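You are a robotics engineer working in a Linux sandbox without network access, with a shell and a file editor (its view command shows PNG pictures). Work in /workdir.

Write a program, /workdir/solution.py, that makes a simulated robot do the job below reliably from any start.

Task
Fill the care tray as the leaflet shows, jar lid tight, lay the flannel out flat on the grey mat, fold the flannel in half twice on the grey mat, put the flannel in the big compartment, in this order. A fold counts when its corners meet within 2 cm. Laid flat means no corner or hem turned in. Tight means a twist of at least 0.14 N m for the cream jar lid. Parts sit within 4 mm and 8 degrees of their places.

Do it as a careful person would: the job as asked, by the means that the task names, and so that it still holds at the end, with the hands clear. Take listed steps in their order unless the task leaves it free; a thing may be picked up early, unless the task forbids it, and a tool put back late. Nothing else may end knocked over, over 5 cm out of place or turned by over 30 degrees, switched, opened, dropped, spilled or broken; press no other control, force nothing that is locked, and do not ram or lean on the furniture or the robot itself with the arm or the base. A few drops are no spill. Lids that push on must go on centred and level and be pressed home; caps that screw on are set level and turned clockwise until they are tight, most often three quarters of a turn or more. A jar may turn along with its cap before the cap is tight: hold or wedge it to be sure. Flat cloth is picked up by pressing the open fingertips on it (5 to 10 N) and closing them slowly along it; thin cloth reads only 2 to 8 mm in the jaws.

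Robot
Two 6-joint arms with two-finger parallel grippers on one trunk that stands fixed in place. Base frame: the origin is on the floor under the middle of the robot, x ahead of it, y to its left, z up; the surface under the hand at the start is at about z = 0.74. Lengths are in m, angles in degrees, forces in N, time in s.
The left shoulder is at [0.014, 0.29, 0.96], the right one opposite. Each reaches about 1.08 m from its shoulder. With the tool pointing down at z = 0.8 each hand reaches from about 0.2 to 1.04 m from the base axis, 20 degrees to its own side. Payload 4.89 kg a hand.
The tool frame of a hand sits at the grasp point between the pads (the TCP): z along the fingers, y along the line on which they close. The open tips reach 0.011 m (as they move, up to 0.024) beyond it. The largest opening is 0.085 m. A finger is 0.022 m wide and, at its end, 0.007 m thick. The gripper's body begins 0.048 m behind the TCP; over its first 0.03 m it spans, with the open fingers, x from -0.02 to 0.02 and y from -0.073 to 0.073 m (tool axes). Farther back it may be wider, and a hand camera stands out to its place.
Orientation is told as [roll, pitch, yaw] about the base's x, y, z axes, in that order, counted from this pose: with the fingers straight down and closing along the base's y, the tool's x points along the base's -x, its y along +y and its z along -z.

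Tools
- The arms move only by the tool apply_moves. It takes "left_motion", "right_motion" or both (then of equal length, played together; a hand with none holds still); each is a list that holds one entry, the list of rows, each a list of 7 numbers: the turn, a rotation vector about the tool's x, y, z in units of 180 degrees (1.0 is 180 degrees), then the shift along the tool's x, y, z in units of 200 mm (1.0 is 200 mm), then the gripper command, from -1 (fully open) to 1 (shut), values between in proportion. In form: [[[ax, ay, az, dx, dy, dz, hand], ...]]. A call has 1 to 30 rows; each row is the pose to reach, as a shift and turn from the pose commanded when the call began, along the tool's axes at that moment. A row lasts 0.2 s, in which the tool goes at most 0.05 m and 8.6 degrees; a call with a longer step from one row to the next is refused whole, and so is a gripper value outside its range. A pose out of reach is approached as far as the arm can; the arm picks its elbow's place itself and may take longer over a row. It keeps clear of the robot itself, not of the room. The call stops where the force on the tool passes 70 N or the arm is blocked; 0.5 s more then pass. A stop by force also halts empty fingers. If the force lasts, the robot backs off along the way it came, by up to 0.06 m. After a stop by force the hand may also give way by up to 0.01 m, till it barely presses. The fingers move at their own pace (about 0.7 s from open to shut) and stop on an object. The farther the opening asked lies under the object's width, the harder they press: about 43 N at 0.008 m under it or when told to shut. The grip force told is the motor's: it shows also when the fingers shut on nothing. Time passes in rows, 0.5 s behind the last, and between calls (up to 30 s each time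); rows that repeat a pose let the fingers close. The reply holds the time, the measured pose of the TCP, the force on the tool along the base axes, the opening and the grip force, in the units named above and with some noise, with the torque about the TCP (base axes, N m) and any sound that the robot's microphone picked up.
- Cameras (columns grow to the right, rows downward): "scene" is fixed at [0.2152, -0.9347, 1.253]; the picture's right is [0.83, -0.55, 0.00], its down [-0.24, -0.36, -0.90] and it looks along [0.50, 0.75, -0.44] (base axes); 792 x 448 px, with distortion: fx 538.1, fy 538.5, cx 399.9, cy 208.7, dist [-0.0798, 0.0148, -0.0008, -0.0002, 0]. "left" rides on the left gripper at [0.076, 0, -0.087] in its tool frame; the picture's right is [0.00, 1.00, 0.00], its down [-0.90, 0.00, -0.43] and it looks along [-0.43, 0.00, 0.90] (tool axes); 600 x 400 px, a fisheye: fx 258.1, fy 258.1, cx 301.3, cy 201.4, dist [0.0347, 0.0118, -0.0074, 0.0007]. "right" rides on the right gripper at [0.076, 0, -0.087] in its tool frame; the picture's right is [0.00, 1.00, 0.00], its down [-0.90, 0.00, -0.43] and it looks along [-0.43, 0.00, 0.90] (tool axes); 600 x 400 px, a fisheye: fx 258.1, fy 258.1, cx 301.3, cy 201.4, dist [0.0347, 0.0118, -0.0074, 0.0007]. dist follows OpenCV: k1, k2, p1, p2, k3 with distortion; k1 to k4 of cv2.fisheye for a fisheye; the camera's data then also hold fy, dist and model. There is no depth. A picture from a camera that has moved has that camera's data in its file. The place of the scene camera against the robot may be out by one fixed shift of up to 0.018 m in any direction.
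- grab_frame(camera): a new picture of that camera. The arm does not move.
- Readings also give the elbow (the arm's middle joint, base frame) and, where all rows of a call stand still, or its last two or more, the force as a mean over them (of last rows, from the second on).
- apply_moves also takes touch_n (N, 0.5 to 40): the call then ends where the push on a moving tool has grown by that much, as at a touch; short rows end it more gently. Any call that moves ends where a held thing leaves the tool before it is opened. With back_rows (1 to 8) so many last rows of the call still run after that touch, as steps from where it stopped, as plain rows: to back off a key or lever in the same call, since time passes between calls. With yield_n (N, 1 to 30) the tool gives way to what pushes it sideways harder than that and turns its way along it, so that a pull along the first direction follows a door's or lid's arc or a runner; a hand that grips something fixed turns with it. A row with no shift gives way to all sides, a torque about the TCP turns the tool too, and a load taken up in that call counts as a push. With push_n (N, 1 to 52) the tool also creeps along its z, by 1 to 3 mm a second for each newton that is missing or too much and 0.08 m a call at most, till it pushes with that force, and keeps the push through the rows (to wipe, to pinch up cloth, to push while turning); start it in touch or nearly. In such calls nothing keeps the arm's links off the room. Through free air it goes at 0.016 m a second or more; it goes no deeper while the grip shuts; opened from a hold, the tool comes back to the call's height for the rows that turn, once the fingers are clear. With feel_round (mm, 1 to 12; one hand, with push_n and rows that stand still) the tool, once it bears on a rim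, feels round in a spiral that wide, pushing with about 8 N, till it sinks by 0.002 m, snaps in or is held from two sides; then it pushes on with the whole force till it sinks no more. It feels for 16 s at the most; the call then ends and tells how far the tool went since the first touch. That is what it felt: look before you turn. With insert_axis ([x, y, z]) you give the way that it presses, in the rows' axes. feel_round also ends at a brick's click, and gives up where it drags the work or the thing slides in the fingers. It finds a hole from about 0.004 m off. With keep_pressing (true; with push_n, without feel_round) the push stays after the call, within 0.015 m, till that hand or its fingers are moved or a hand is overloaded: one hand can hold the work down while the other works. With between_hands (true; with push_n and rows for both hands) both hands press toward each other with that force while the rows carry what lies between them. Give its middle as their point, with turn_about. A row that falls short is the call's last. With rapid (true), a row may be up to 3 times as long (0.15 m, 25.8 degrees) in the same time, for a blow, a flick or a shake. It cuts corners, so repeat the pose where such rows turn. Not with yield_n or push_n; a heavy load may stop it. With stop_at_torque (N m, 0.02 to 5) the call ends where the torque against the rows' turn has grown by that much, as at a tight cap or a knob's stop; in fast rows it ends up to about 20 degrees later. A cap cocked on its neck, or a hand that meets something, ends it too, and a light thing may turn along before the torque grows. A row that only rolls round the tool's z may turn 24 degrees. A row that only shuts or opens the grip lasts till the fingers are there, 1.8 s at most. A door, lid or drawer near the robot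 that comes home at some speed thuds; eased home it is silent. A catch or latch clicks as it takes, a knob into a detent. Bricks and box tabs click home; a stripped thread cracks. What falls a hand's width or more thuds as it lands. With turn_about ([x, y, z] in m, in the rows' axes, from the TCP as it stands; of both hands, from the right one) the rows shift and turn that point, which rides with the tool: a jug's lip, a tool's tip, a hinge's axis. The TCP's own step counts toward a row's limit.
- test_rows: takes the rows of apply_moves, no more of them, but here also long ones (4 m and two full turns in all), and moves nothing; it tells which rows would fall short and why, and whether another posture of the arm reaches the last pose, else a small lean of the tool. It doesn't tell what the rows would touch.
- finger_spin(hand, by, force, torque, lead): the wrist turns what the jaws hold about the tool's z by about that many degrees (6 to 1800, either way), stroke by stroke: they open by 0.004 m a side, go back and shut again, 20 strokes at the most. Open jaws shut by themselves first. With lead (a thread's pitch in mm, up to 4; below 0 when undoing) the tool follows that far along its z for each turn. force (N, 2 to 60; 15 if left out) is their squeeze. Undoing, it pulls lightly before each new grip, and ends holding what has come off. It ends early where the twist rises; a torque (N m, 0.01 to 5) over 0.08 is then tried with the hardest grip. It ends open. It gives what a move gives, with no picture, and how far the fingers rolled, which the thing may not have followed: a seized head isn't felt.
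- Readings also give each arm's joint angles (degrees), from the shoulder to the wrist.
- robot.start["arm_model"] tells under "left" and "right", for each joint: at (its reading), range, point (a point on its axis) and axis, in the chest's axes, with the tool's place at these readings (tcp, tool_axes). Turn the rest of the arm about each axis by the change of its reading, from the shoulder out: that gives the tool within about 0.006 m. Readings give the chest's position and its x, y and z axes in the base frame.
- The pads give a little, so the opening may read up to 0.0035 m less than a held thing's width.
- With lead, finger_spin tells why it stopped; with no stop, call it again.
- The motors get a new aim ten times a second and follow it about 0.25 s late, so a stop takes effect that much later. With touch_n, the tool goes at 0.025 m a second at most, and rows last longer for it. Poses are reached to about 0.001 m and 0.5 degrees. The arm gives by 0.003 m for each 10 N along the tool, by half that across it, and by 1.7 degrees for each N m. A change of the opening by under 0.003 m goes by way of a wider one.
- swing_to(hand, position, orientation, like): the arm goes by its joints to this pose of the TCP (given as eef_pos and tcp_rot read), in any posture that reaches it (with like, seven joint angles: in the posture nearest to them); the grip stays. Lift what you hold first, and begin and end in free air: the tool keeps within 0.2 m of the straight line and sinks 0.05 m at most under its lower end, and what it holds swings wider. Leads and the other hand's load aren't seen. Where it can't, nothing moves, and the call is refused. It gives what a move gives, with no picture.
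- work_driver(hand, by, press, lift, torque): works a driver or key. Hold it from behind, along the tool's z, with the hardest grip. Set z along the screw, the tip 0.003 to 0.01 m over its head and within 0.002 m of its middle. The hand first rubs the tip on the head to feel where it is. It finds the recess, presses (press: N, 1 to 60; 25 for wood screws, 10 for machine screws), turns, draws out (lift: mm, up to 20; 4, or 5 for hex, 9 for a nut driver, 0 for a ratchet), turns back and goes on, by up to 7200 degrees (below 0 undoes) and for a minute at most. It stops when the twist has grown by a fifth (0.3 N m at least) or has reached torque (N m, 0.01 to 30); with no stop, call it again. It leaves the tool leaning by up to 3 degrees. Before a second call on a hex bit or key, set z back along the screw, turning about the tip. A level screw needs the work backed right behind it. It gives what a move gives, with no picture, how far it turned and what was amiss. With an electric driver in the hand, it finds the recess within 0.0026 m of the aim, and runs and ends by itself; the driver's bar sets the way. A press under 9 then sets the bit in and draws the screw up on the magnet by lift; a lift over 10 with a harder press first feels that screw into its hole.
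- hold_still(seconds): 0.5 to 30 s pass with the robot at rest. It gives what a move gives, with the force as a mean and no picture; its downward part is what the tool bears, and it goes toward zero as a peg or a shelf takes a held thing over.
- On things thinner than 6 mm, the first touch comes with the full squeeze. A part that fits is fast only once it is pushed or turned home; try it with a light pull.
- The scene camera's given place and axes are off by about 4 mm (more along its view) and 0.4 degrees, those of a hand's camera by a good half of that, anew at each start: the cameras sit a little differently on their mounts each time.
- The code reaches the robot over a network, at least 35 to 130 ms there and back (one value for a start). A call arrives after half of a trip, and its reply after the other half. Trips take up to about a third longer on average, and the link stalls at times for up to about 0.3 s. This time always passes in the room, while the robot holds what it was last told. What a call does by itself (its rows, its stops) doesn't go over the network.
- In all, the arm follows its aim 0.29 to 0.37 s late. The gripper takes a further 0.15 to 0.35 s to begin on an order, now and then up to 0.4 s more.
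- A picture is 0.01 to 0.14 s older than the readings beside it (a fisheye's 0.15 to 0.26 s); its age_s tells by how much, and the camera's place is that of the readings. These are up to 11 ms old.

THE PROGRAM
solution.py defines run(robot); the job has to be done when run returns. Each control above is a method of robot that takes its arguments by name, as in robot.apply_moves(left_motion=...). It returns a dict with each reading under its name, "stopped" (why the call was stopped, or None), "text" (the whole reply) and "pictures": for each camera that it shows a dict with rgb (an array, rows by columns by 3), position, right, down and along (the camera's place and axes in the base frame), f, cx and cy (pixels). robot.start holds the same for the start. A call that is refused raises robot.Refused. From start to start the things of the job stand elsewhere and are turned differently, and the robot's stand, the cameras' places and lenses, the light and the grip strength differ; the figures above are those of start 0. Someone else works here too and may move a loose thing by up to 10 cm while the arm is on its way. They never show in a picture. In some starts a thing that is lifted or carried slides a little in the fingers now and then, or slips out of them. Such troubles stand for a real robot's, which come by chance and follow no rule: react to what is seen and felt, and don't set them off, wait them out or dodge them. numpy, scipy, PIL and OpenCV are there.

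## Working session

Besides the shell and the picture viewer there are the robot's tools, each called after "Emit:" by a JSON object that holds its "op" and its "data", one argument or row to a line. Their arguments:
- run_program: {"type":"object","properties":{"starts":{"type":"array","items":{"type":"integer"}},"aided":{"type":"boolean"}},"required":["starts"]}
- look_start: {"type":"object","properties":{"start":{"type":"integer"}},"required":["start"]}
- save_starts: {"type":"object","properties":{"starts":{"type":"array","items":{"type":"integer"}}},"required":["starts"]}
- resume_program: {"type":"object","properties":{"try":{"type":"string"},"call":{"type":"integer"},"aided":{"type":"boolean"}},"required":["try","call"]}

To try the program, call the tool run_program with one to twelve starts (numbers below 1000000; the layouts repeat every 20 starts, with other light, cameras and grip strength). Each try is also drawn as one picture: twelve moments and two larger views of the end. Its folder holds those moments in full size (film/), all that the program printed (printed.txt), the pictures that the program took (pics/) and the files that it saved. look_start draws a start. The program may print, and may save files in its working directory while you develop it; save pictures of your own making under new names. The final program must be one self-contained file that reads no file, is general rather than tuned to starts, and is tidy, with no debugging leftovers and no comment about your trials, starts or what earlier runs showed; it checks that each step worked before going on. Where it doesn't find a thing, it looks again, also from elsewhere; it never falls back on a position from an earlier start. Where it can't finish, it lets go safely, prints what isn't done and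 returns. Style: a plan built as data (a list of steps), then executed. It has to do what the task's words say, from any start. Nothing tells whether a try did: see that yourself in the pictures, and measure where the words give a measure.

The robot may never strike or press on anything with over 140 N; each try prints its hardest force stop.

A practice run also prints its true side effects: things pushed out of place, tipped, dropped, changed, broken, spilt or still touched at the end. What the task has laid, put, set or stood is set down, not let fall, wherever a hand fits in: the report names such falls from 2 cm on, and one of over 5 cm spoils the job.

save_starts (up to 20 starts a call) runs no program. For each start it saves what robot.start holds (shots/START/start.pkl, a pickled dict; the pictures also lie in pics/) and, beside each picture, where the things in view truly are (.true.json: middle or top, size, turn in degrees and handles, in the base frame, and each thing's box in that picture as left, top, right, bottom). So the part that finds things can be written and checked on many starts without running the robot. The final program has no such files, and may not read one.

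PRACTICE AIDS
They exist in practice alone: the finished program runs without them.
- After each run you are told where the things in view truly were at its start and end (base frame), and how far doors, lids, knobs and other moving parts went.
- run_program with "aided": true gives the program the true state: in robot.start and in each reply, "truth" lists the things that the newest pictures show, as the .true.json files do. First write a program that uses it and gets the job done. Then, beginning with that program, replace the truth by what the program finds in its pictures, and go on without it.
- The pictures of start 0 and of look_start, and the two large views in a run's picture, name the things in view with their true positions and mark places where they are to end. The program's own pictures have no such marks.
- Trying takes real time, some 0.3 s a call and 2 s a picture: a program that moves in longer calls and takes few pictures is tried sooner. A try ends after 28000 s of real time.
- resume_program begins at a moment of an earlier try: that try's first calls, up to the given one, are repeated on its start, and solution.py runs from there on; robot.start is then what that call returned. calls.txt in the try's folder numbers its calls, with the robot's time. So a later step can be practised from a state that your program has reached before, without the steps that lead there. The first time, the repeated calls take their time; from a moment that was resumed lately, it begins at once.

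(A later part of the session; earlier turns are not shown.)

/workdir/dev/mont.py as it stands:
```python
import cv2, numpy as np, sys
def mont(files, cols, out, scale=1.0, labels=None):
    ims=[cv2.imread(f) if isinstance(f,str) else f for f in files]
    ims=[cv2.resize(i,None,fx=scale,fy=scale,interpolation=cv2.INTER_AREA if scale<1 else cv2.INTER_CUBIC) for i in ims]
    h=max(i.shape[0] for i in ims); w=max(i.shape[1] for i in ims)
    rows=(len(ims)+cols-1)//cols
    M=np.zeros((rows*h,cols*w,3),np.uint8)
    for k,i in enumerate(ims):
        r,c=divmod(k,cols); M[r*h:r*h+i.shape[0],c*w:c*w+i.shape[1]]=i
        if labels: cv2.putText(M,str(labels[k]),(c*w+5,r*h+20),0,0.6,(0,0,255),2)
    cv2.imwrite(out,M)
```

View /workdir/view/scenes.png

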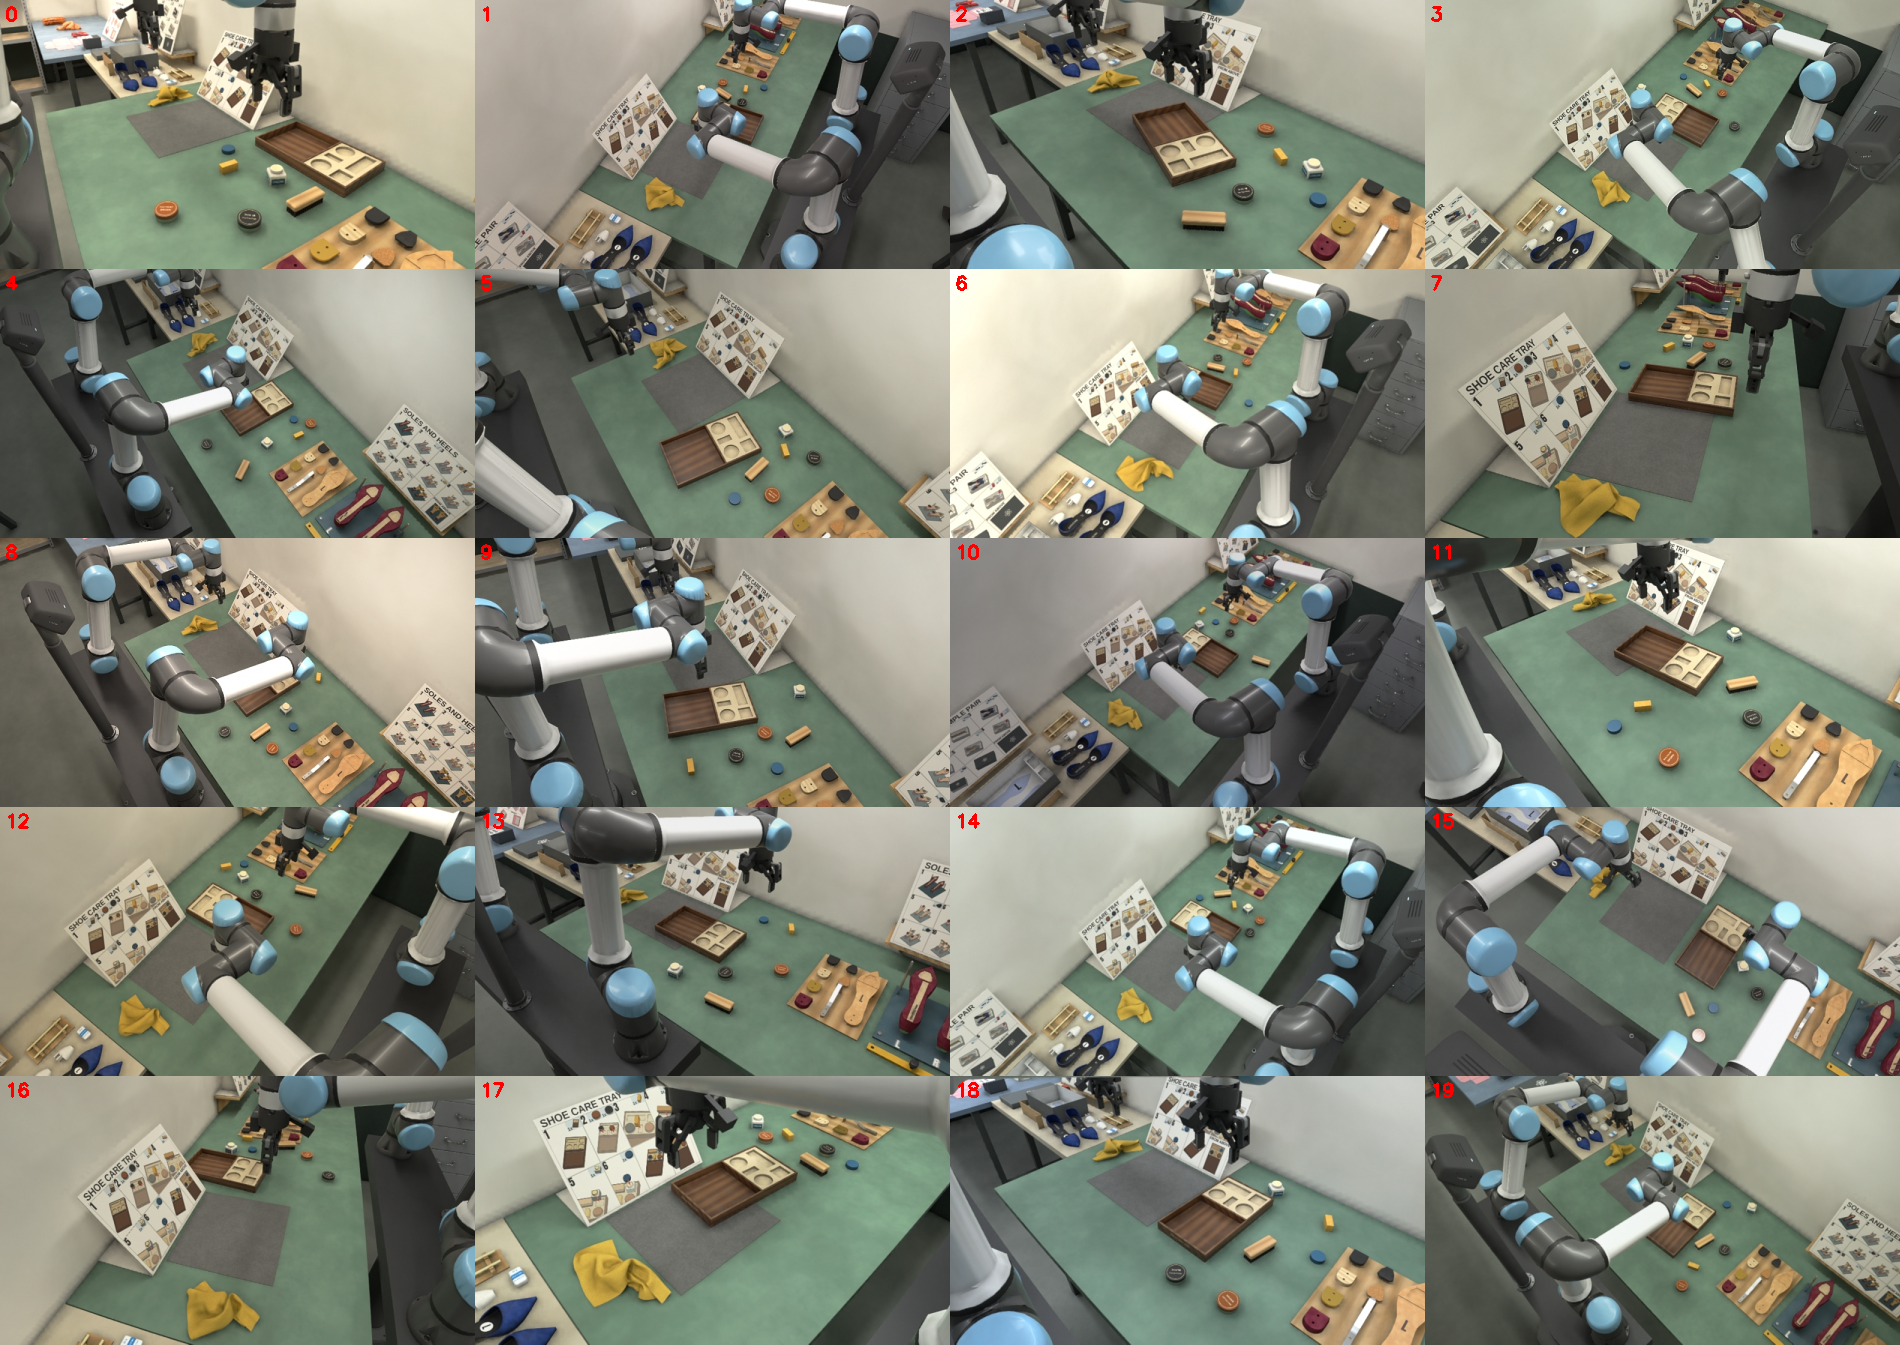

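View /workdir/view/rights.png

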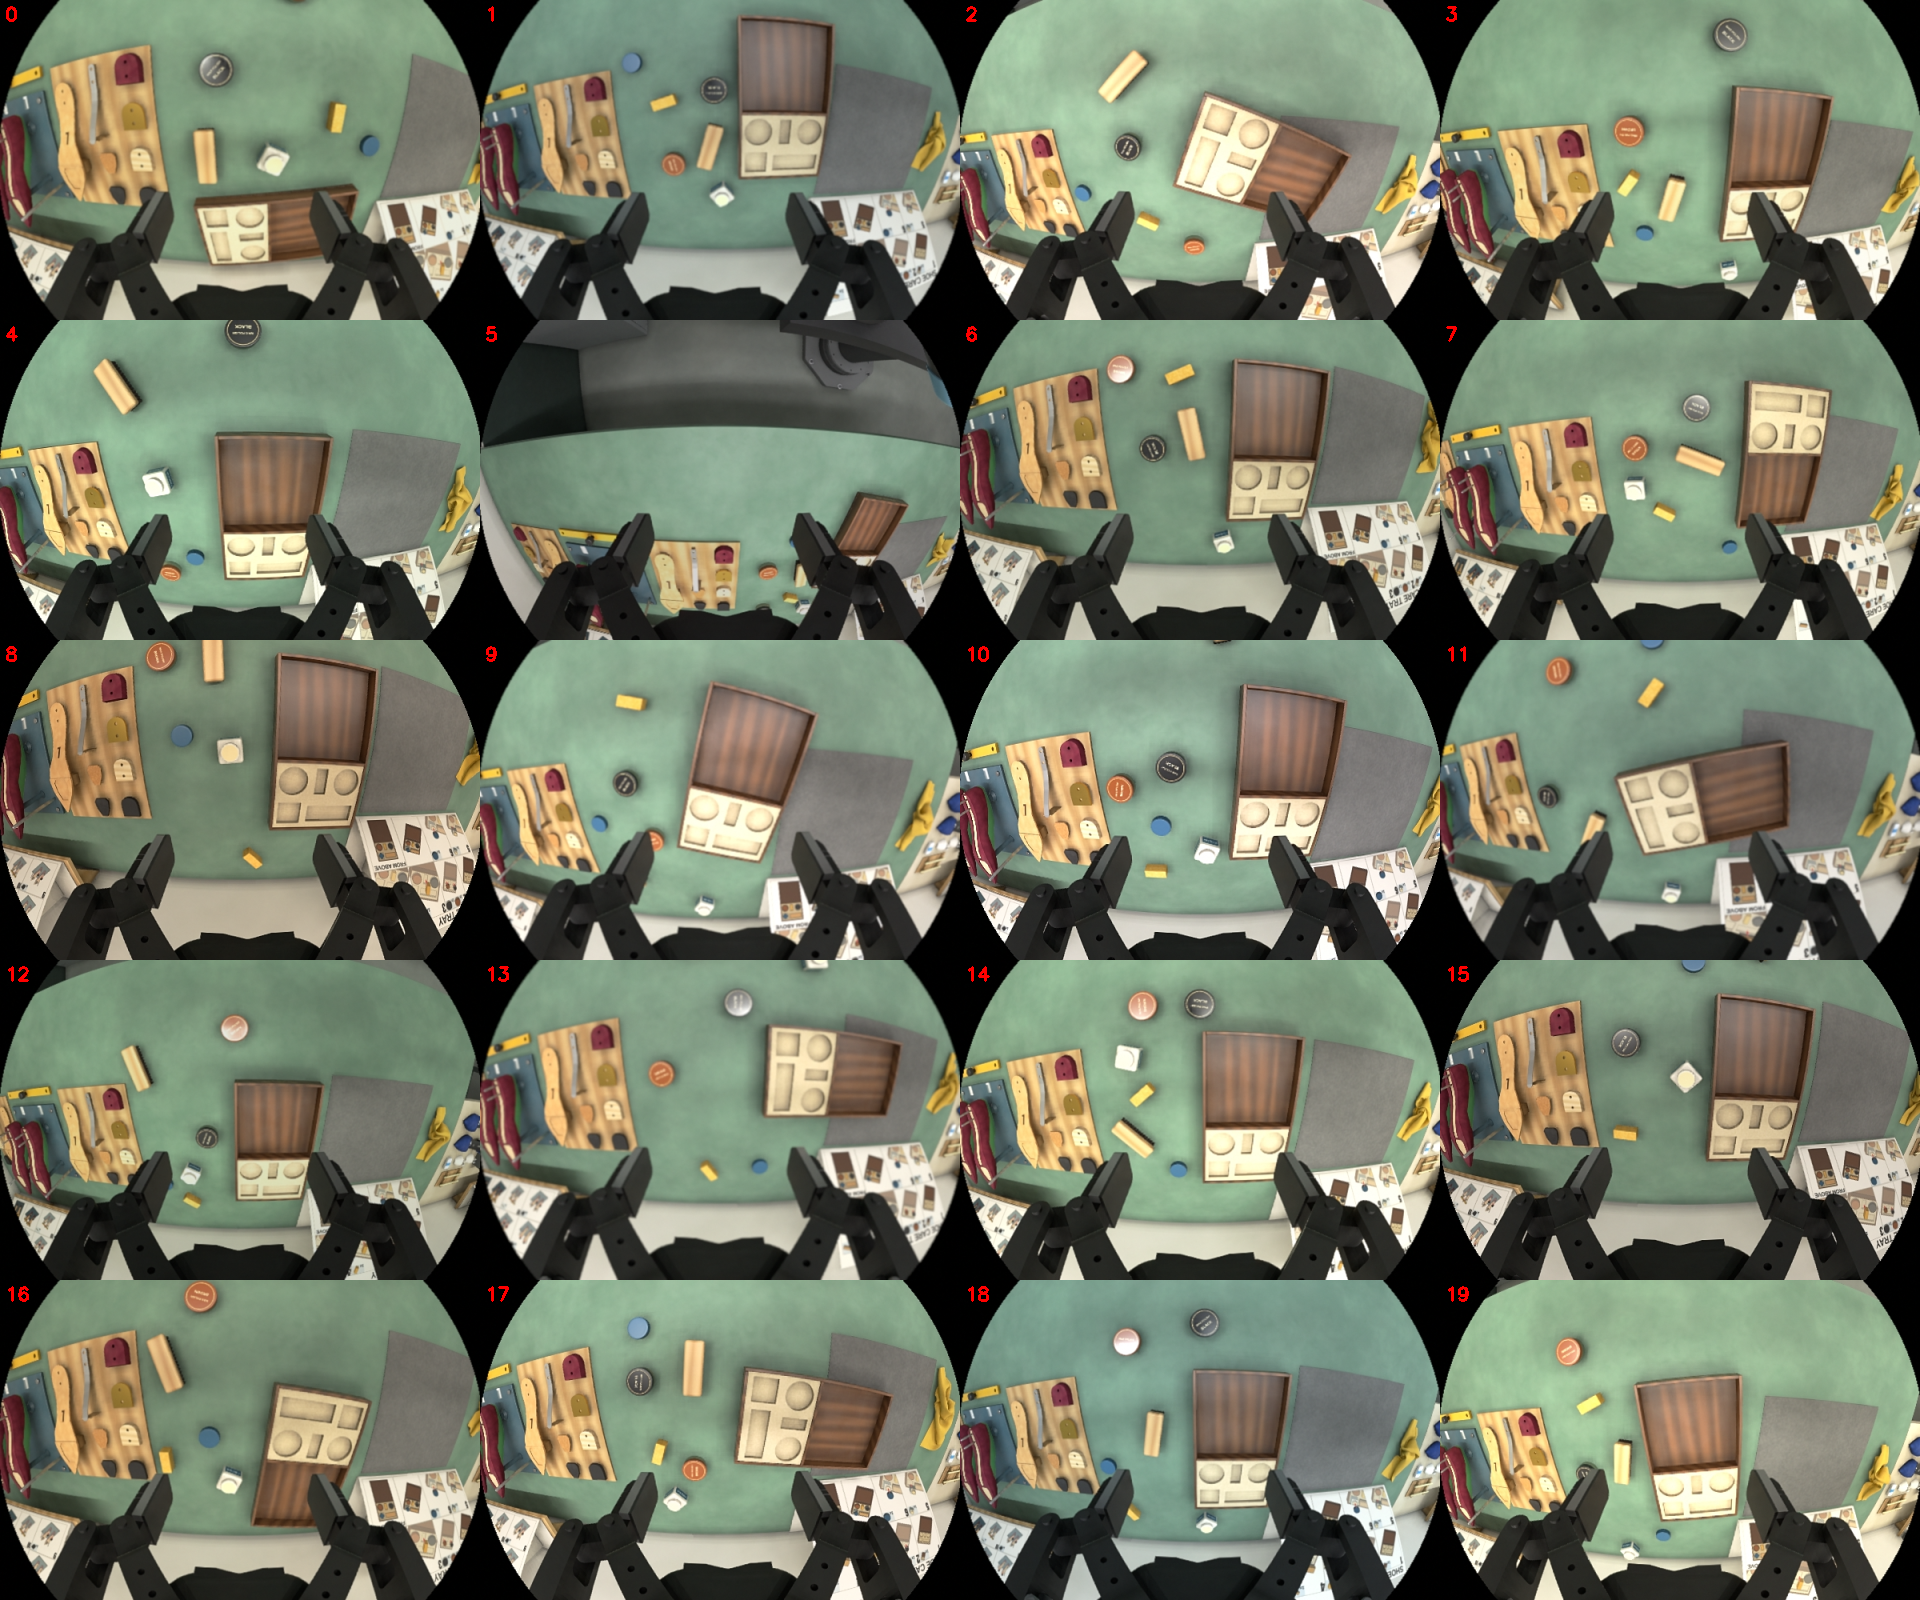

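View /workdir/view/lefts.png

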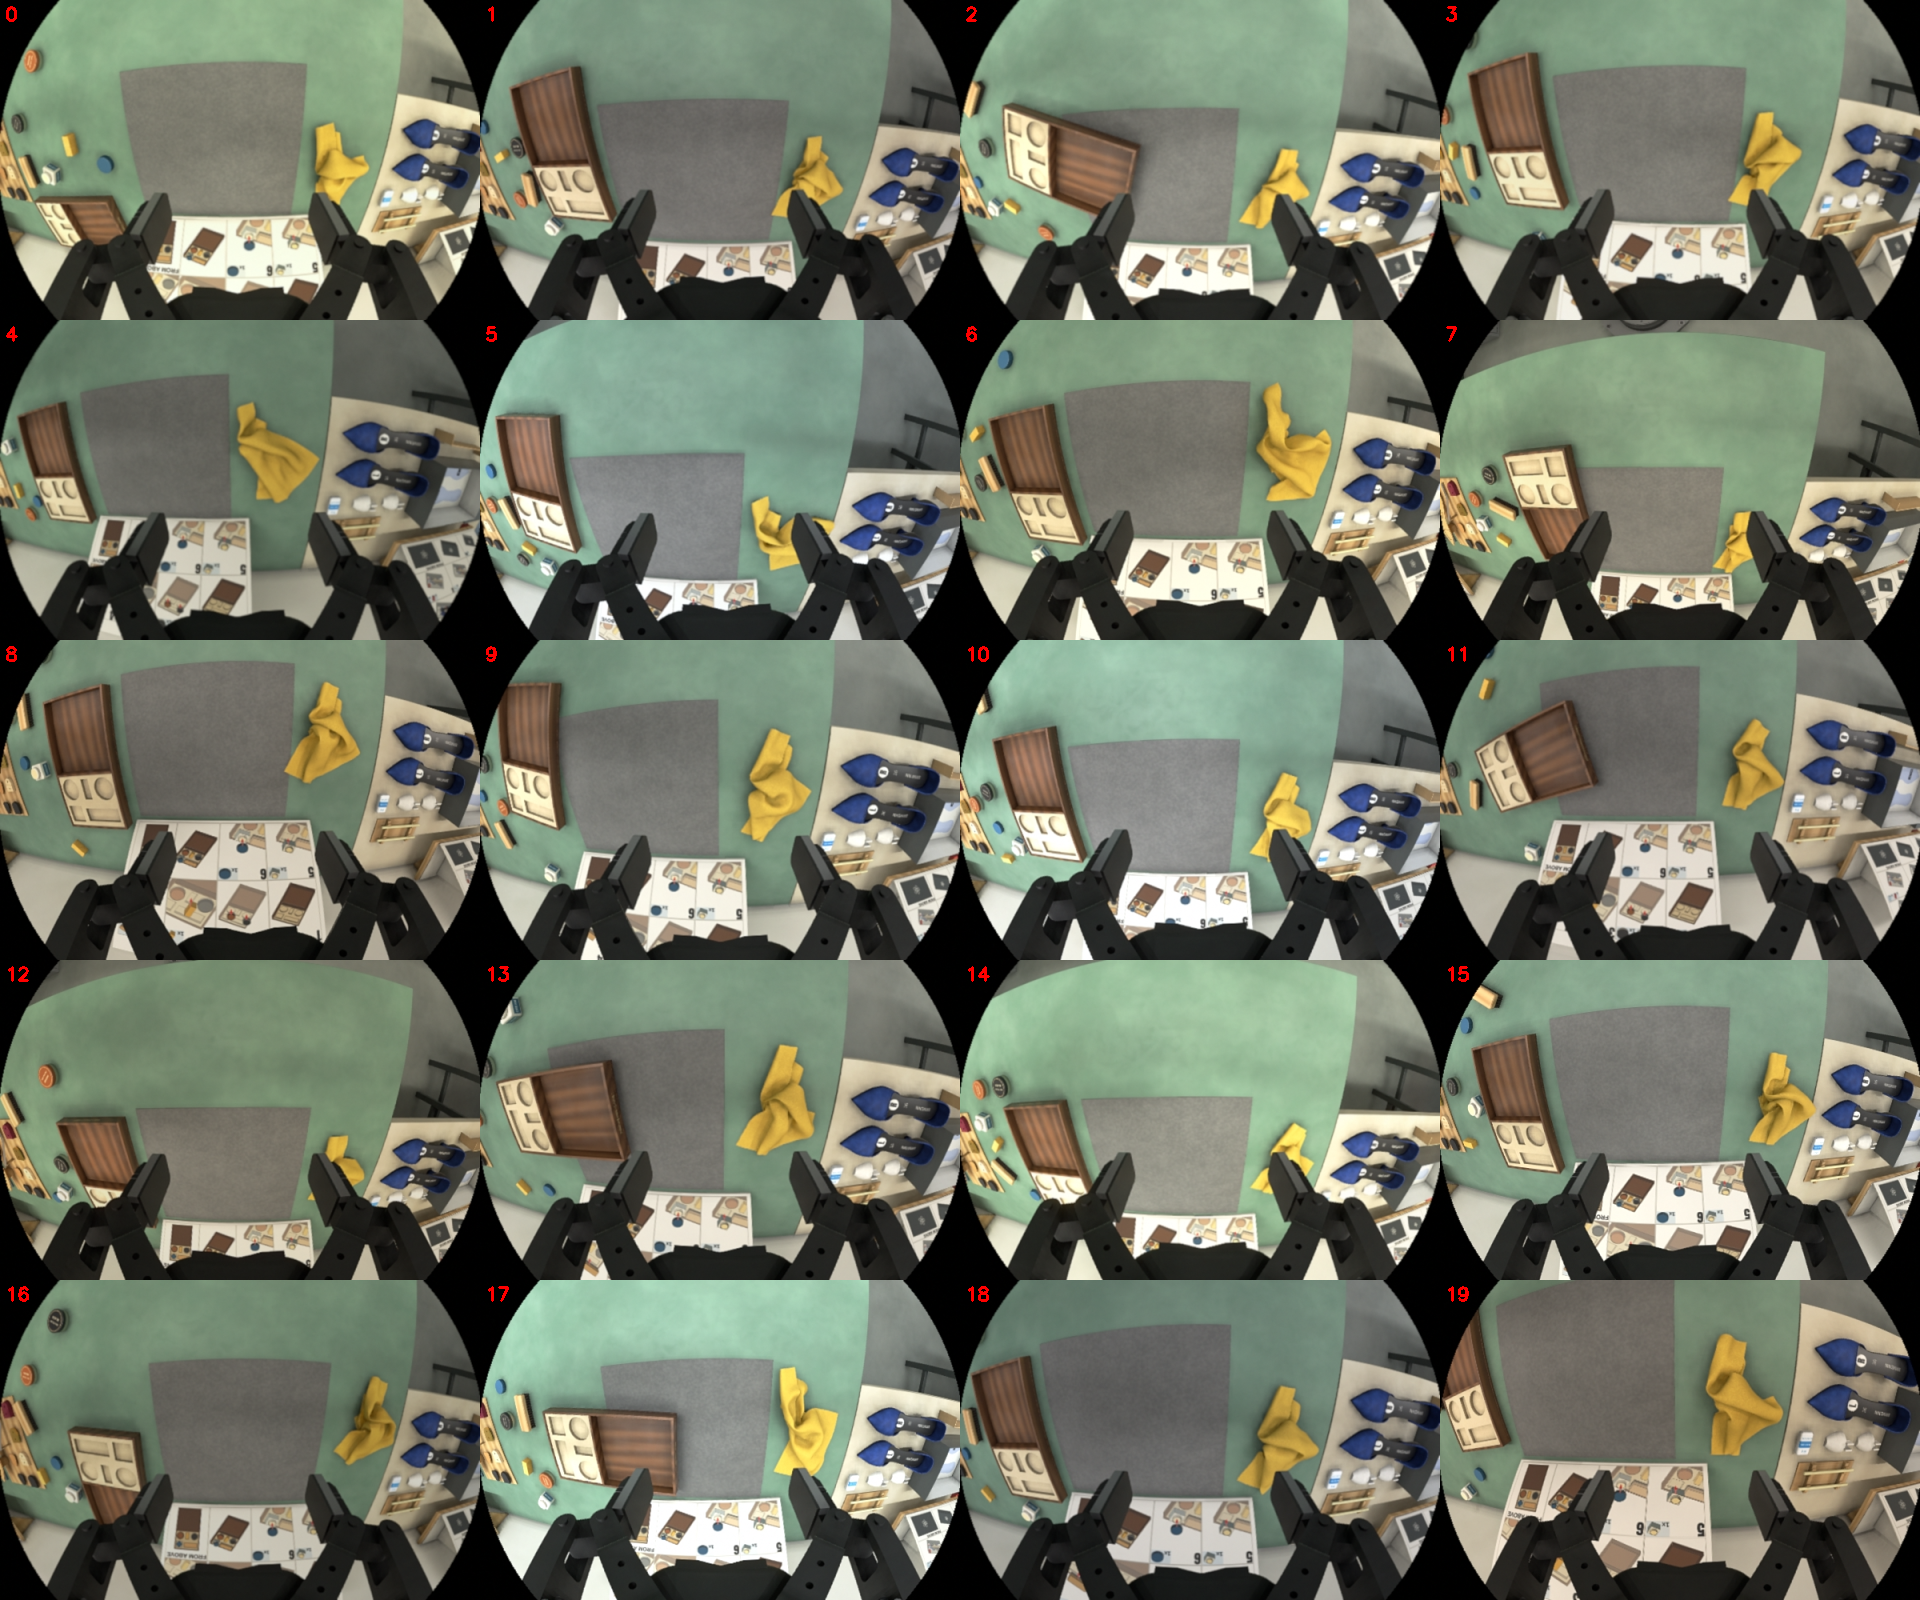

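```bash
cd /workdir; cat > dev/truth.py <<'E'
import json,pickle
def truth(i):
    T={}
    for c in ('scene','left','right'):
        for t in json.load(open(f'/workdir/shots/{i}/pics/000_{c}.true.json'))['things']: T[t['name']]=t
    return T
def start(i): return pickle.load(open(f'/workdir/shots/{i}/start.pkl','rb'))
E
python3 - <<'E'
import sys; sys.path.insert(0,'/workdir/dev')
from truth import *
def s(t): 
    if not t: return '      None        '
    c=t.get('centre',t.get('top')); return '%.2f,%5.2f,%4d'%(c[0],c[1],t['yaw'])
print('   tray | mat | leaflet | black | brown | suede | brush | jar | lid')
for i in range(20):
    T=truth(i); d=start(i)
    print('%2d'%i,' | '.join(s(T.get(n)) for n in ['care tray','grey mat','leaflet','black polish tin','brown polish tin','suede block','horsehair brush','shoe cream jar','cream jar lid']))
for i in range(20):
    T=truth(i); d=start(i);t=T['flannel']
    print(i,d['left_eef_pos'],d['right_eef_pos'],t['centre'][:2],t['lies_open'],t['top_z'],[[round(x,2) for x in c] for c in t['own_corners']])
print({(n,tuple(t['size'])) for i in range(20) for n,t in truth(i).items() if 'size' in t})
print({(n,t.get('tilt')) for i in range(20) for n,t in truth(i).items() if t.get('tilt')})
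E
python3 -c "
import cv2
a=cv2.imread('/workdir/shots/17/pics/000_scene.png')[0:260,80:400]; b=cv2.imread('/workdir/shots/7/pics/000_scene.png')[60:380,30:340]
import sys; sys.path.insert(0,'/workdir/dev')
from mont import *
mont([a,b],2,'/workdir/view/l.png',2.8)"
```

```text
   tray | mat | leaflet | black | brown | suede | brush | jar | lid
 0 0.86,-0.38,-175 | 0.63, 0.04, -90 |       None         | 0.53,-0.50, 137 | 0.39,-0.38, -32 | 0.60,-0.30, -93 | 0.68,-0.52,-179 | 0.68,-0.41,  66 | 0.66,-0.21,-106
 1 0.61,-0.20, -88 | 0.68, 0.10, -90 | 0.95, 0.12, -90 | 0.58,-0.34, -90 | 0.75,-0.43,  10 | 0.61,-0.44,-165 | 0.70,-0.35, -16 | 0.82,-0.32, 128 | 0.52,-0.51,-135
 2 0.62,-0.10, 161 | 0.68, 0.10, -90 |       None         | 0.57,-0.38, 146 | 0.84,-0.25, 104 | 0.76,-0.36, 151 | 0.44,-0.37, 132 | 0.77,-0.46,-128 | 0.69,-0.52,  81
 3 0.68,-0.30, -89 | 0.73,-0.01, -90 | 0.99, 0.00, -92 | 0.43,-0.41,  48 | 0.59,-0.58, -95 | 0.70,-0.59,  53 | 0.73,-0.51, -15 | 0.98,-0.35, 102 | 0.84,-0.57,-156
 4 0.74,-0.18, -90 | 0.73, 0.14, -90 | 0.99, 0.15, -89 | 0.41,-0.23, -91 | 0.91,-0.41, -96 | 0.82,-0.43, -97 | 0.48,-0.44,-147 | 0.66,-0.38,  11 | 0.86,-0.34,-174
 5 0.67,-0.25, -99 | 0.78, 0.04, -90 |       None         | 0.96,-0.51, -45 | 0.74,-0.53, -77 | 0.89,-0.43, -27 | 0.76,-0.43,-171 | 0.96,-0.37,  -9 | 0.63,-0.46,-158
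 6 0.65,-0.30, -90 | 0.63,-0.01, -90 | 0.90, 0.02, -90 | 0.65,-0.55,-160 | 0.49,-0.61,  75 | 0.51,-0.50,  22 | 0.62,-0.47,  12 | 0.89,-0.40,  19 | 0.36,-0.34,  45
 7 0.73,-0.15,  92 | 0.78, 0.10, -90 |       None         | 0.62,-0.34,-111 | 0.70,-0.47, 133 | 0.86,-0.41, 148 | 0.73,-0.33,-111 | 0.79,-0.47, -89 | 0.98,-0.24, 120
 8 0.65,-0.15, -90 | 0.63, 0.14, -90 | 0.90, 0.17, -90 | 0.35,-0.26, 175 | 0.48,-0.45,  13 | 0.91,-0.28, -49 | 0.48,-0.36,-178 | 0.65,-0.33,   5 | 0.62,-0.42,  41
 9 0.58,-0.17,-104 | 0.68, 0.10, -90 | 0.95, 0.12, -90 | 0.58,-0.40, 137 | 0.72,-0.37, -75 | 0.42,-0.37, 164 | 0.82,-0.43,   7 | 0.95,-0.26,-117 | 0.68,-0.50, 138
10 0.68,-0.25, -91 | 0.73, 0.04, -90 |       None         | 0.65,-0.46,-117 | 0.69,-0.56, 166 | 0.90,-0.51,-180 | 0.39,-0.39,  15 | 0.83,-0.40,-109 | 0.78,-0.49, -97
11 0.65,-0.09,-167 | 0.63, 0.14, -90 | 0.90, 0.15, -90 | 0.63,-0.45, -22 | 0.38,-0.37,   9 | 0.44,-0.20,  53 | 0.72,-0.35, -29 | 0.92,-0.17, 164 | 0.34,-0.20,  88
12 0.80,-0.20, -90 | 0.78, 0.10, -90 |       None         | 0.77,-0.37, 158 | 0.52,-0.30, 127 | 0.99,-0.43, 141 | 0.59,-0.52,-163 | 0.88,-0.42,-119 | 0.93,-0.50,-144
13 0.60,-0.19,-179 | 0.63,-0.01, -90 | 0.90, 0.02, -90 | 0.47,-0.42,  -2 | 0.60,-0.57, -69 | 0.85,-0.48, 122 | 0.34,-0.49,  97 | 0.36,-0.27,  12 | 0.85,-0.35,  -7
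14 0.73,-0.16, -90 | 0.73, 0.14, -90 |       None         | 0.51,-0.27, -98 | 0.51,-0.37,-177 | 0.68,-0.38,  38 | 0.78,-0.41,  45 | 0.61,-0.40,  75 | 0.88,-0.32,-125
15 0.70,-0.17, -91 | 0.68, 0.14, -90 | 0.94, 0.18, -89 | 0.62,-0.42, -35 | 0.35,-0.31, -13 | 0.81,-0.44,  -7 | 0.42,-0.20,  56 | 0.69,-0.31,  42 | 0.47,-0.30,  64
16 0.76,-0.14,  84 | 0.63, 0.20, -90 |       None         | 0.34,-0.20,-124 | 0.44,-0.34,-111 | 0.74,-0.43,  89 | 0.55,-0.40,-162 | 0.79,-0.30,-113 | 0.69,-0.33,-158
17 0.70, 0.01, 175 | 0.68, 0.20, -90 | 0.95, 0.21, -88 | 0.61,-0.35, -10 | 0.81,-0.26, 176 | 0.77,-0.33,  70 | 0.59,-0.24,  -5 | 0.89,-0.31, -48 | 0.51,-0.35,  59
18 0.70,-0.26, -90 | 0.68, 0.04, -90 | 0.94, 0.07, -90 | 0.44,-0.33, 129 | 0.47,-0.48,  80 | 0.90,-0.53, 121 | 0.66,-0.44, 169 | 0.93,-0.32, -36 | 0.76,-0.57,  57
19 0.65,-0.22, -84 | 0.68, 0.10, -90 | 0.95, 0.12, -90 | 0.69,-0.47,-169 | 0.42,-0.46, -69 | 0.53,-0.43,  24 | 0.66,-0.37,  -9 | 0.98,-0.40,  26 | 0.91,-0.30,   6
0 [0.5508, 0.1039, 1.0275] [0.6059, -0.4625, 1.0] [0.67, 0.299] 0.24 0.802 [[0.57, 0.28, 0.74], [0.67, 0.27, 0.74], [0.78, 0.27, 0.74], [0.64, 0.37, 0.74]]
1 [0.5392, 0.1528, 0.9979] [0.6184, -0.3305, 1.0807] [0.676, 0.332] 0.25 0.791 [[0.58, 0.34, 0.74], [0.68, 0.3, 0.74], [0.76, 0.26, 0.74], [0.68, 0.41, 0.74]]
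2 [0.5217, 0.2054, 1.0158] [0.5097, -0.2337, 1.0276] [0.685, 0.362] 0.23 0.802 [[0.59, 0.4, 0.74], [0.68, 0.34, 0.74], [0.77, 0.29, 0.74], [0.69, 0.43, 0.74]]
3 [0.6442, 0.0588, 1.0072] [0.5654, -0.489, 1.006] [0.737, 0.224] 0.25 0.792 [[0.64, 0.23, 0.74], [0.72, 0.19, 0.74], [0.83, 0.16, 0.74], [0.72, 0.27, 0.74]]
4 [0.6663, 0.3404, 1.0754] [0.5834, -0.2339, 0.9951] [0.73, 0.397] 0.3 0.784 [[0.62, 0.37, 0.75], [0.73, 0.35, 0.74], [0.84, 0.38, 0.74], [0.74, 0.52, 0.74]]
5 [0.5833, 0.1818, 0.9899] [0.3518, -0.6593, 1.0487] [0.797, 0.316] 0.33 0.791 [[0.7, 0.27, 0.74], [0.81, 0.26, 0.74], [0.91, 0.3, 0.74], [0.79, 0.4, 0.74]]
6 [0.5541, 0.0838, 1.0182] [0.6127, -0.4595, 1.0593] [0.586, 0.249] 0.33 0.801 [[0.46, 0.22, 0.74], [0.57, 0.2, 0.74], [0.7, 0.22, 0.74], [0.54, 0.33, 0.74]]
7 [0.5312, 0.1789, 1.0512] [0.6619, -0.3748, 1.0714] [0.827, 0.334] 0.24 0.792 [[0.72, 0.35, 0.74], [0.82, 0.3, 0.74], [0.92, 0.27, 0.74], [0.83, 0.43, 0.74]]
8 [0.6315, 0.2212, 1.0686] [0.6528, -0.3095, 1.0442] [0.603, 0.386] 0.26 0.799 [[0.5, 0.41, 0.74], [0.6, 0.35, 0.74], [0.68, 0.31, 0.74], [0.63, 0.46, 0.74]]
9 [0.6038, 0.2757, 1.0255] [0.52, -0.2095, 1.0377] [0.68, 0.371] 0.26 0.795 [[0.57, 0.4, 0.74], [0.67, 0.34, 0.74], [0.78, 0.32, 0.74], [0.68, 0.46, 0.74]]
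10 [0.5803, 0.1472, 1.0348] [0.6299, -0.4098, 1.0159] [0.735, 0.324] 0.27 0.791 [[0.63, 0.35, 0.74], [0.72, 0.29, 0.74], [0.83, 0.27, 0.74], [0.74, 0.39, 0.74]]
11 [0.6243, 0.284, 1.0813] [0.5412, -0.1465, 1.0429] [0.668, 0.435] 0.24 0.792 [[0.59, 0.47, 0.75], [0.66, 0.4, 0.74], [0.76, 0.38, 0.74], [0.7, 0.51, 0.74]]
12 [0.545, 0.1318, 1.0164] [0.5983, -0.2883, 1.0912] [0.772, 0.358] 0.26 0.799 [[0.68, 0.37, 0.74], [0.78, 0.32, 0.74], [0.87, 0.31, 0.74], [0.77, 0.42, 0.74]]
13 [0.5358, 0.1647, 0.9917] [0.5892, -0.4526, 1.0769] [0.593, 0.267] 0.25 0.793 [[0.49, 0.29, 0.75], [0.58, 0.23, 0.74], [0.67, 0.19, 0.74], [0.6, 0.34, 0.74]]
14 [0.5154, 0.2204, 1.0208] [0.6315, -0.2612, 1.0599] [0.715, 0.414] 0.24 0.79 [[0.63, 0.45, 0.75], [0.71, 0.39, 0.74], [0.8, 0.34, 0.74], [0.73, 0.5, 0.74]]
15 [0.6309, 0.2272, 1.0395] [0.6704, -0.3207, 1.0484] [0.693, 0.438] 0.27 0.799 [[0.59, 0.44, 0.74], [0.69, 0.39, 0.74], [0.79, 0.39, 0.74], [0.72, 0.52, 0.74]]
16 [0.5252, 0.196, 1.0367] [0.6052, -0.2723, 1.0259] [0.585, 0.48] 0.26 0.796 [[0.49, 0.51, 0.74], [0.57, 0.44, 0.74], [0.65, 0.4, 0.74], [0.63, 0.55, 0.74]]
17 [0.5684, 0.2699, 1.0513] [0.6352, -0.1946, 1.0443] [0.65, 0.443] 0.33 0.794 [[0.53, 0.41, 0.74], [0.63, 0.4, 0.74], [0.76, 0.4, 0.74], [0.62, 0.53, 0.74]]
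18 [0.6267, 0.1742, 0.9952] [0.567, -0.3365, 1.0648] [0.717, 0.319] 0.26 0.792 [[0.61, 0.34, 0.74], [0.71, 0.29, 0.74], [0.8, 0.25, 0.74], [0.73, 0.4, 0.74]]
19 [0.7185, 0.2813, 0.9907] [0.5015, -0.2507, 1.044] [0.725, 0.369] 0.24 0.802 [[0.63, 0.39, 0.74], [0.72, 0.33, 0.74], [0.83, 0.34, 0.74], [0.72, 0.44, 0.74]]
{('horsehair brush', (0.1, 0.034, 0.032)), ('black polish tin', (0.054, 0.054, 0.023)), ('care tray', (0.192, 0.336, 0.032)), ('pulp toe form', (0.049, 0.062, 0.031)), ('left blue pump', (0.072, 0.244, 0.081)), ('cork filler', (0.041, 0.046, 0.003)), ('heel block', (0.051, 0.055, 0.016)), ('grey mat', (0.35, 0.33)), ('stick rest', (0.17, 0.076, 0.02)), ('brown polish tin', (0.054, 0.054, 0.023)), ('shoe stick', (0.007, 0.15, 0.007)), ('steel shank', (0.014, 0.142, 0.036)), ('heel trim', (0.046, 0.05, 0.004)), ('shoe cream jar', (0.044, 0.044, 0.044)), ('heel tip', (0.042, 0.047, 0.008)), ('cream jar lid', (0.041, 0.041, 0.014)), ('suede block', (0.021, 0.05, 0.026)), ('drying sachet', (0.03, 0.05, 0.016)), ('heel lift', (0.045, 0.049, 0.012)), ('parts board', (0.244, 0.324, 0.05)), ('big compartment', (0.18, 0.18)), ('leaflet', (0.42, 0.193, 0.265))}
{('shoe stick', 9), ('care tray', 1)}
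```

View /workdir/view/l.png

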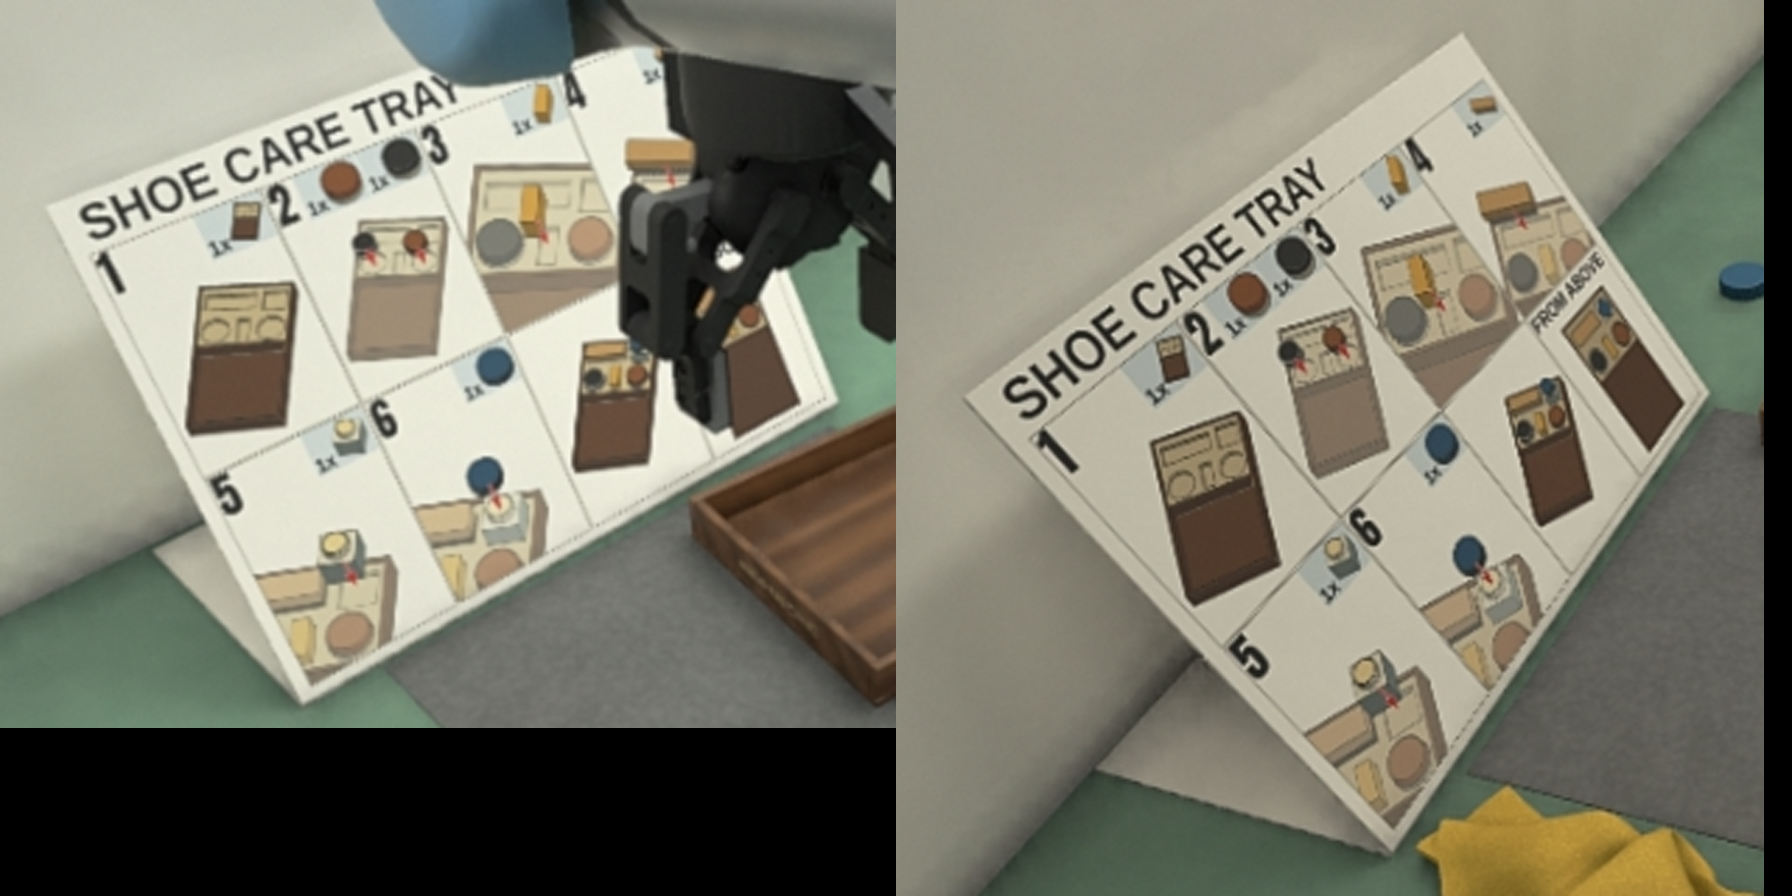

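```bash
cd /workdir; cat > dev/base.py <<'E'
import time, pickle
import numpy as np, cv2
from scipy.spatial.transform import Rotation as Rot
DOWN = np.diag([-1.0, 1.0, -1.0])
def rpy(r=0, p=0, y=0): return Rot.from_euler('xyz', [r, p, y], degrees=True).as_matrix() @ DOWN
def grip_for(w): return float(np.clip(1 - 2 * w / 0.085, -1, 1))
class Bot:
    def __init__(s, robot):
        s.r = robot; s.last = robot.start; s.g = {h: (-1.0 if robot.start[h+'_width']>0.08 else 1.0 if robot.start[h+'_finger_force']>5 else grip_for(robot.start[h+'_width'])) for h in ('left','right')}; s.n = 0
    def pos(s, h): return np.array(s.last[h + '_eef_pos'], float)
    def rot(s, h): return rpy(*s.last[h + '_tcp_rot'])
    def upd(s, rep):
        s.last = {**s.last, **rep}; return rep
    def paths(s, P, step=0.04, ang=7.5, **kw):
        """P: hand -> list of (pos, R, grip) waypoints; equal length."""
        cur = {h: (s.pos(h), s.rot(h), s.g[h]) for h in P}
        rows = {h: [] for h in P}
        for k in range(len(next(iter(P.values())))):
            n = 1; tg = {}
            for h in P:
                p, R, g = P[h][k]; c = cur[h]
                tg[h] = (c[0] if p is None else np.array(p, float), c[1] if R is None else R, c[2] if g is None else g)
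                n = max(n, int(np.ceil(np.linalg.norm(tg[h][0] - c[0]) / step)), int(np.ceil(np.degrees(Rot.from_matrix(c[1].T @ tg[h][1]).magnitude()) / ang)))
            for h in P:
                c, t = cur[h], tg[h]; rv = Rot.from_matrix(c[1].T @ t[1]).as_rotvec()
                for i in range(1, n + 1):
                    f = i / n
                    rows[h].append((c[0] + f * (t[0] - c[0]), c[1] @ Rot.from_rotvec(f * rv).as_matrix(), t[2]))
                cur[h] = t
        N = len(next(iter(rows.values()))); base = {h: (s.pos(h), s.rot(h)) for h in P}
        for a in range(0, N, 30):
            m = {}
            for h in P:
                p0, R0 = base[h]
                m[h + '_motion'] = [[[*map(float, Rot.from_matrix(R0.T @ R).as_rotvec() / np.pi), *map(float, R0.T @ (p - p0) / 0.2), float(g)] for p, R, g in rows[h][a:a + 30]]]
                base[h] = rows[h][a:a + 30][-1][:2]; s.g[h] = rows[h][a:a + 30][-1][2]
            t = time.time(); rep = s.upd(s.r.apply_moves(**m, **kw))
            print('  mv', {h: (rep[h + '_eef_pos'], rep[h + '_tcp_rot'], rep[h + '_force'], rep[h + '_width']) for h in P}, 'stop', rep['stopped'], 'clk', rep['clock'], 'dt %.1f' % (time.time() - t), list(rep.get('pictures') or []))
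            if rep['stopped']: break
        return rep
    def go(s, h, p=None, R=None, g=None, **kw): return s.paths({h: [(p, R, g)]}, **kw)
    def pic(s, cam, name=None):
        t = time.time(); rep = s.upd(s.r.grab_frame(camera=cam)); p = rep['pictures'][cam]
        s.n += 1
        pickle.dump({'pic': dict(p), 'read': {k: v for k, v in rep.items() if k != 'pictures'}}, open(f'p{s.n:03d}_{name or cam}.pkl', 'wb'))
        print('  pic', s.n, cam, 'dt %.1f' % (time.time() - t)); return p
E
cat > dev/t1.py <<'E'
def run(robot):
    import os, sys
    print(os.getcwd(), os.path.exists('/workdir/dev/base.py'), [a for a in dir(robot) if not a.startswith('_')])
    b = Bot(robot)
    T = {t['name']: t for t in robot.start['truth']}
    print(list(T))
    mat = np.array(T['grey mat']['top'])
    rep = b.go('left', mat + [0.12, 0.10, 0.30], rpy(0, -15, 0)); print(rep['text'])
    b.go('left', mat + [0.14, 0.10, 0.33], rpy(0, -45, 0)); b.go('left'); b.pic('left')
    b.go('left', mat + [0.14, -0.08, 0.33], rpy(0, -45, 0)); b.go('left'); b.pic('left')
    b.go('left', mat + [0.0, 0.25, 0.3], rpy(0, 0, 0))
    tr = T['care tray']; c = np.array(tr['centre']); a = np.radians(tr['yaw'])
    ins = c + 0.09 * np.array([-np.sin(a), np.cos(a), 0])
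    b.go('right', ins + [0.07, 0, 0.10], rpy(0, 0, 0)); b.go('right'); p = b.pic('right'); print(b.last['text'], b.last.keys())
    b.go('right', ins + [0.0, 0.07, 0.10], rpy(0, 0, 90)); b.go('right'); b.pic('right')
    b.go('right', ins + [0.0, -0.07, 0.10], rpy(0, 0, 0))
    b.go('right', ins + [0.0, -0.07, 0.10], rpy(0, 0, -90)); b.go('right'); b.pic('right')
    b.go('right', ins + [0.0, -0.07, 0.15], rpy(0, 0, 0))
    for n in ['shoe cream jar', 'cream jar lid', 'horsehair brush']:
        b.go('right', np.array(T[n]['centre']) + [0.02, 0, 0.07], rpy(0, 0, 0)); b.go('right'); b.pic('right')
    print(robot.test_rows(right_motion=[[[0,0,0,-3,0,0,-1]]]))
E
cat dev/base.py dev/t1.py > solution.py
```

```text
(no output)
```

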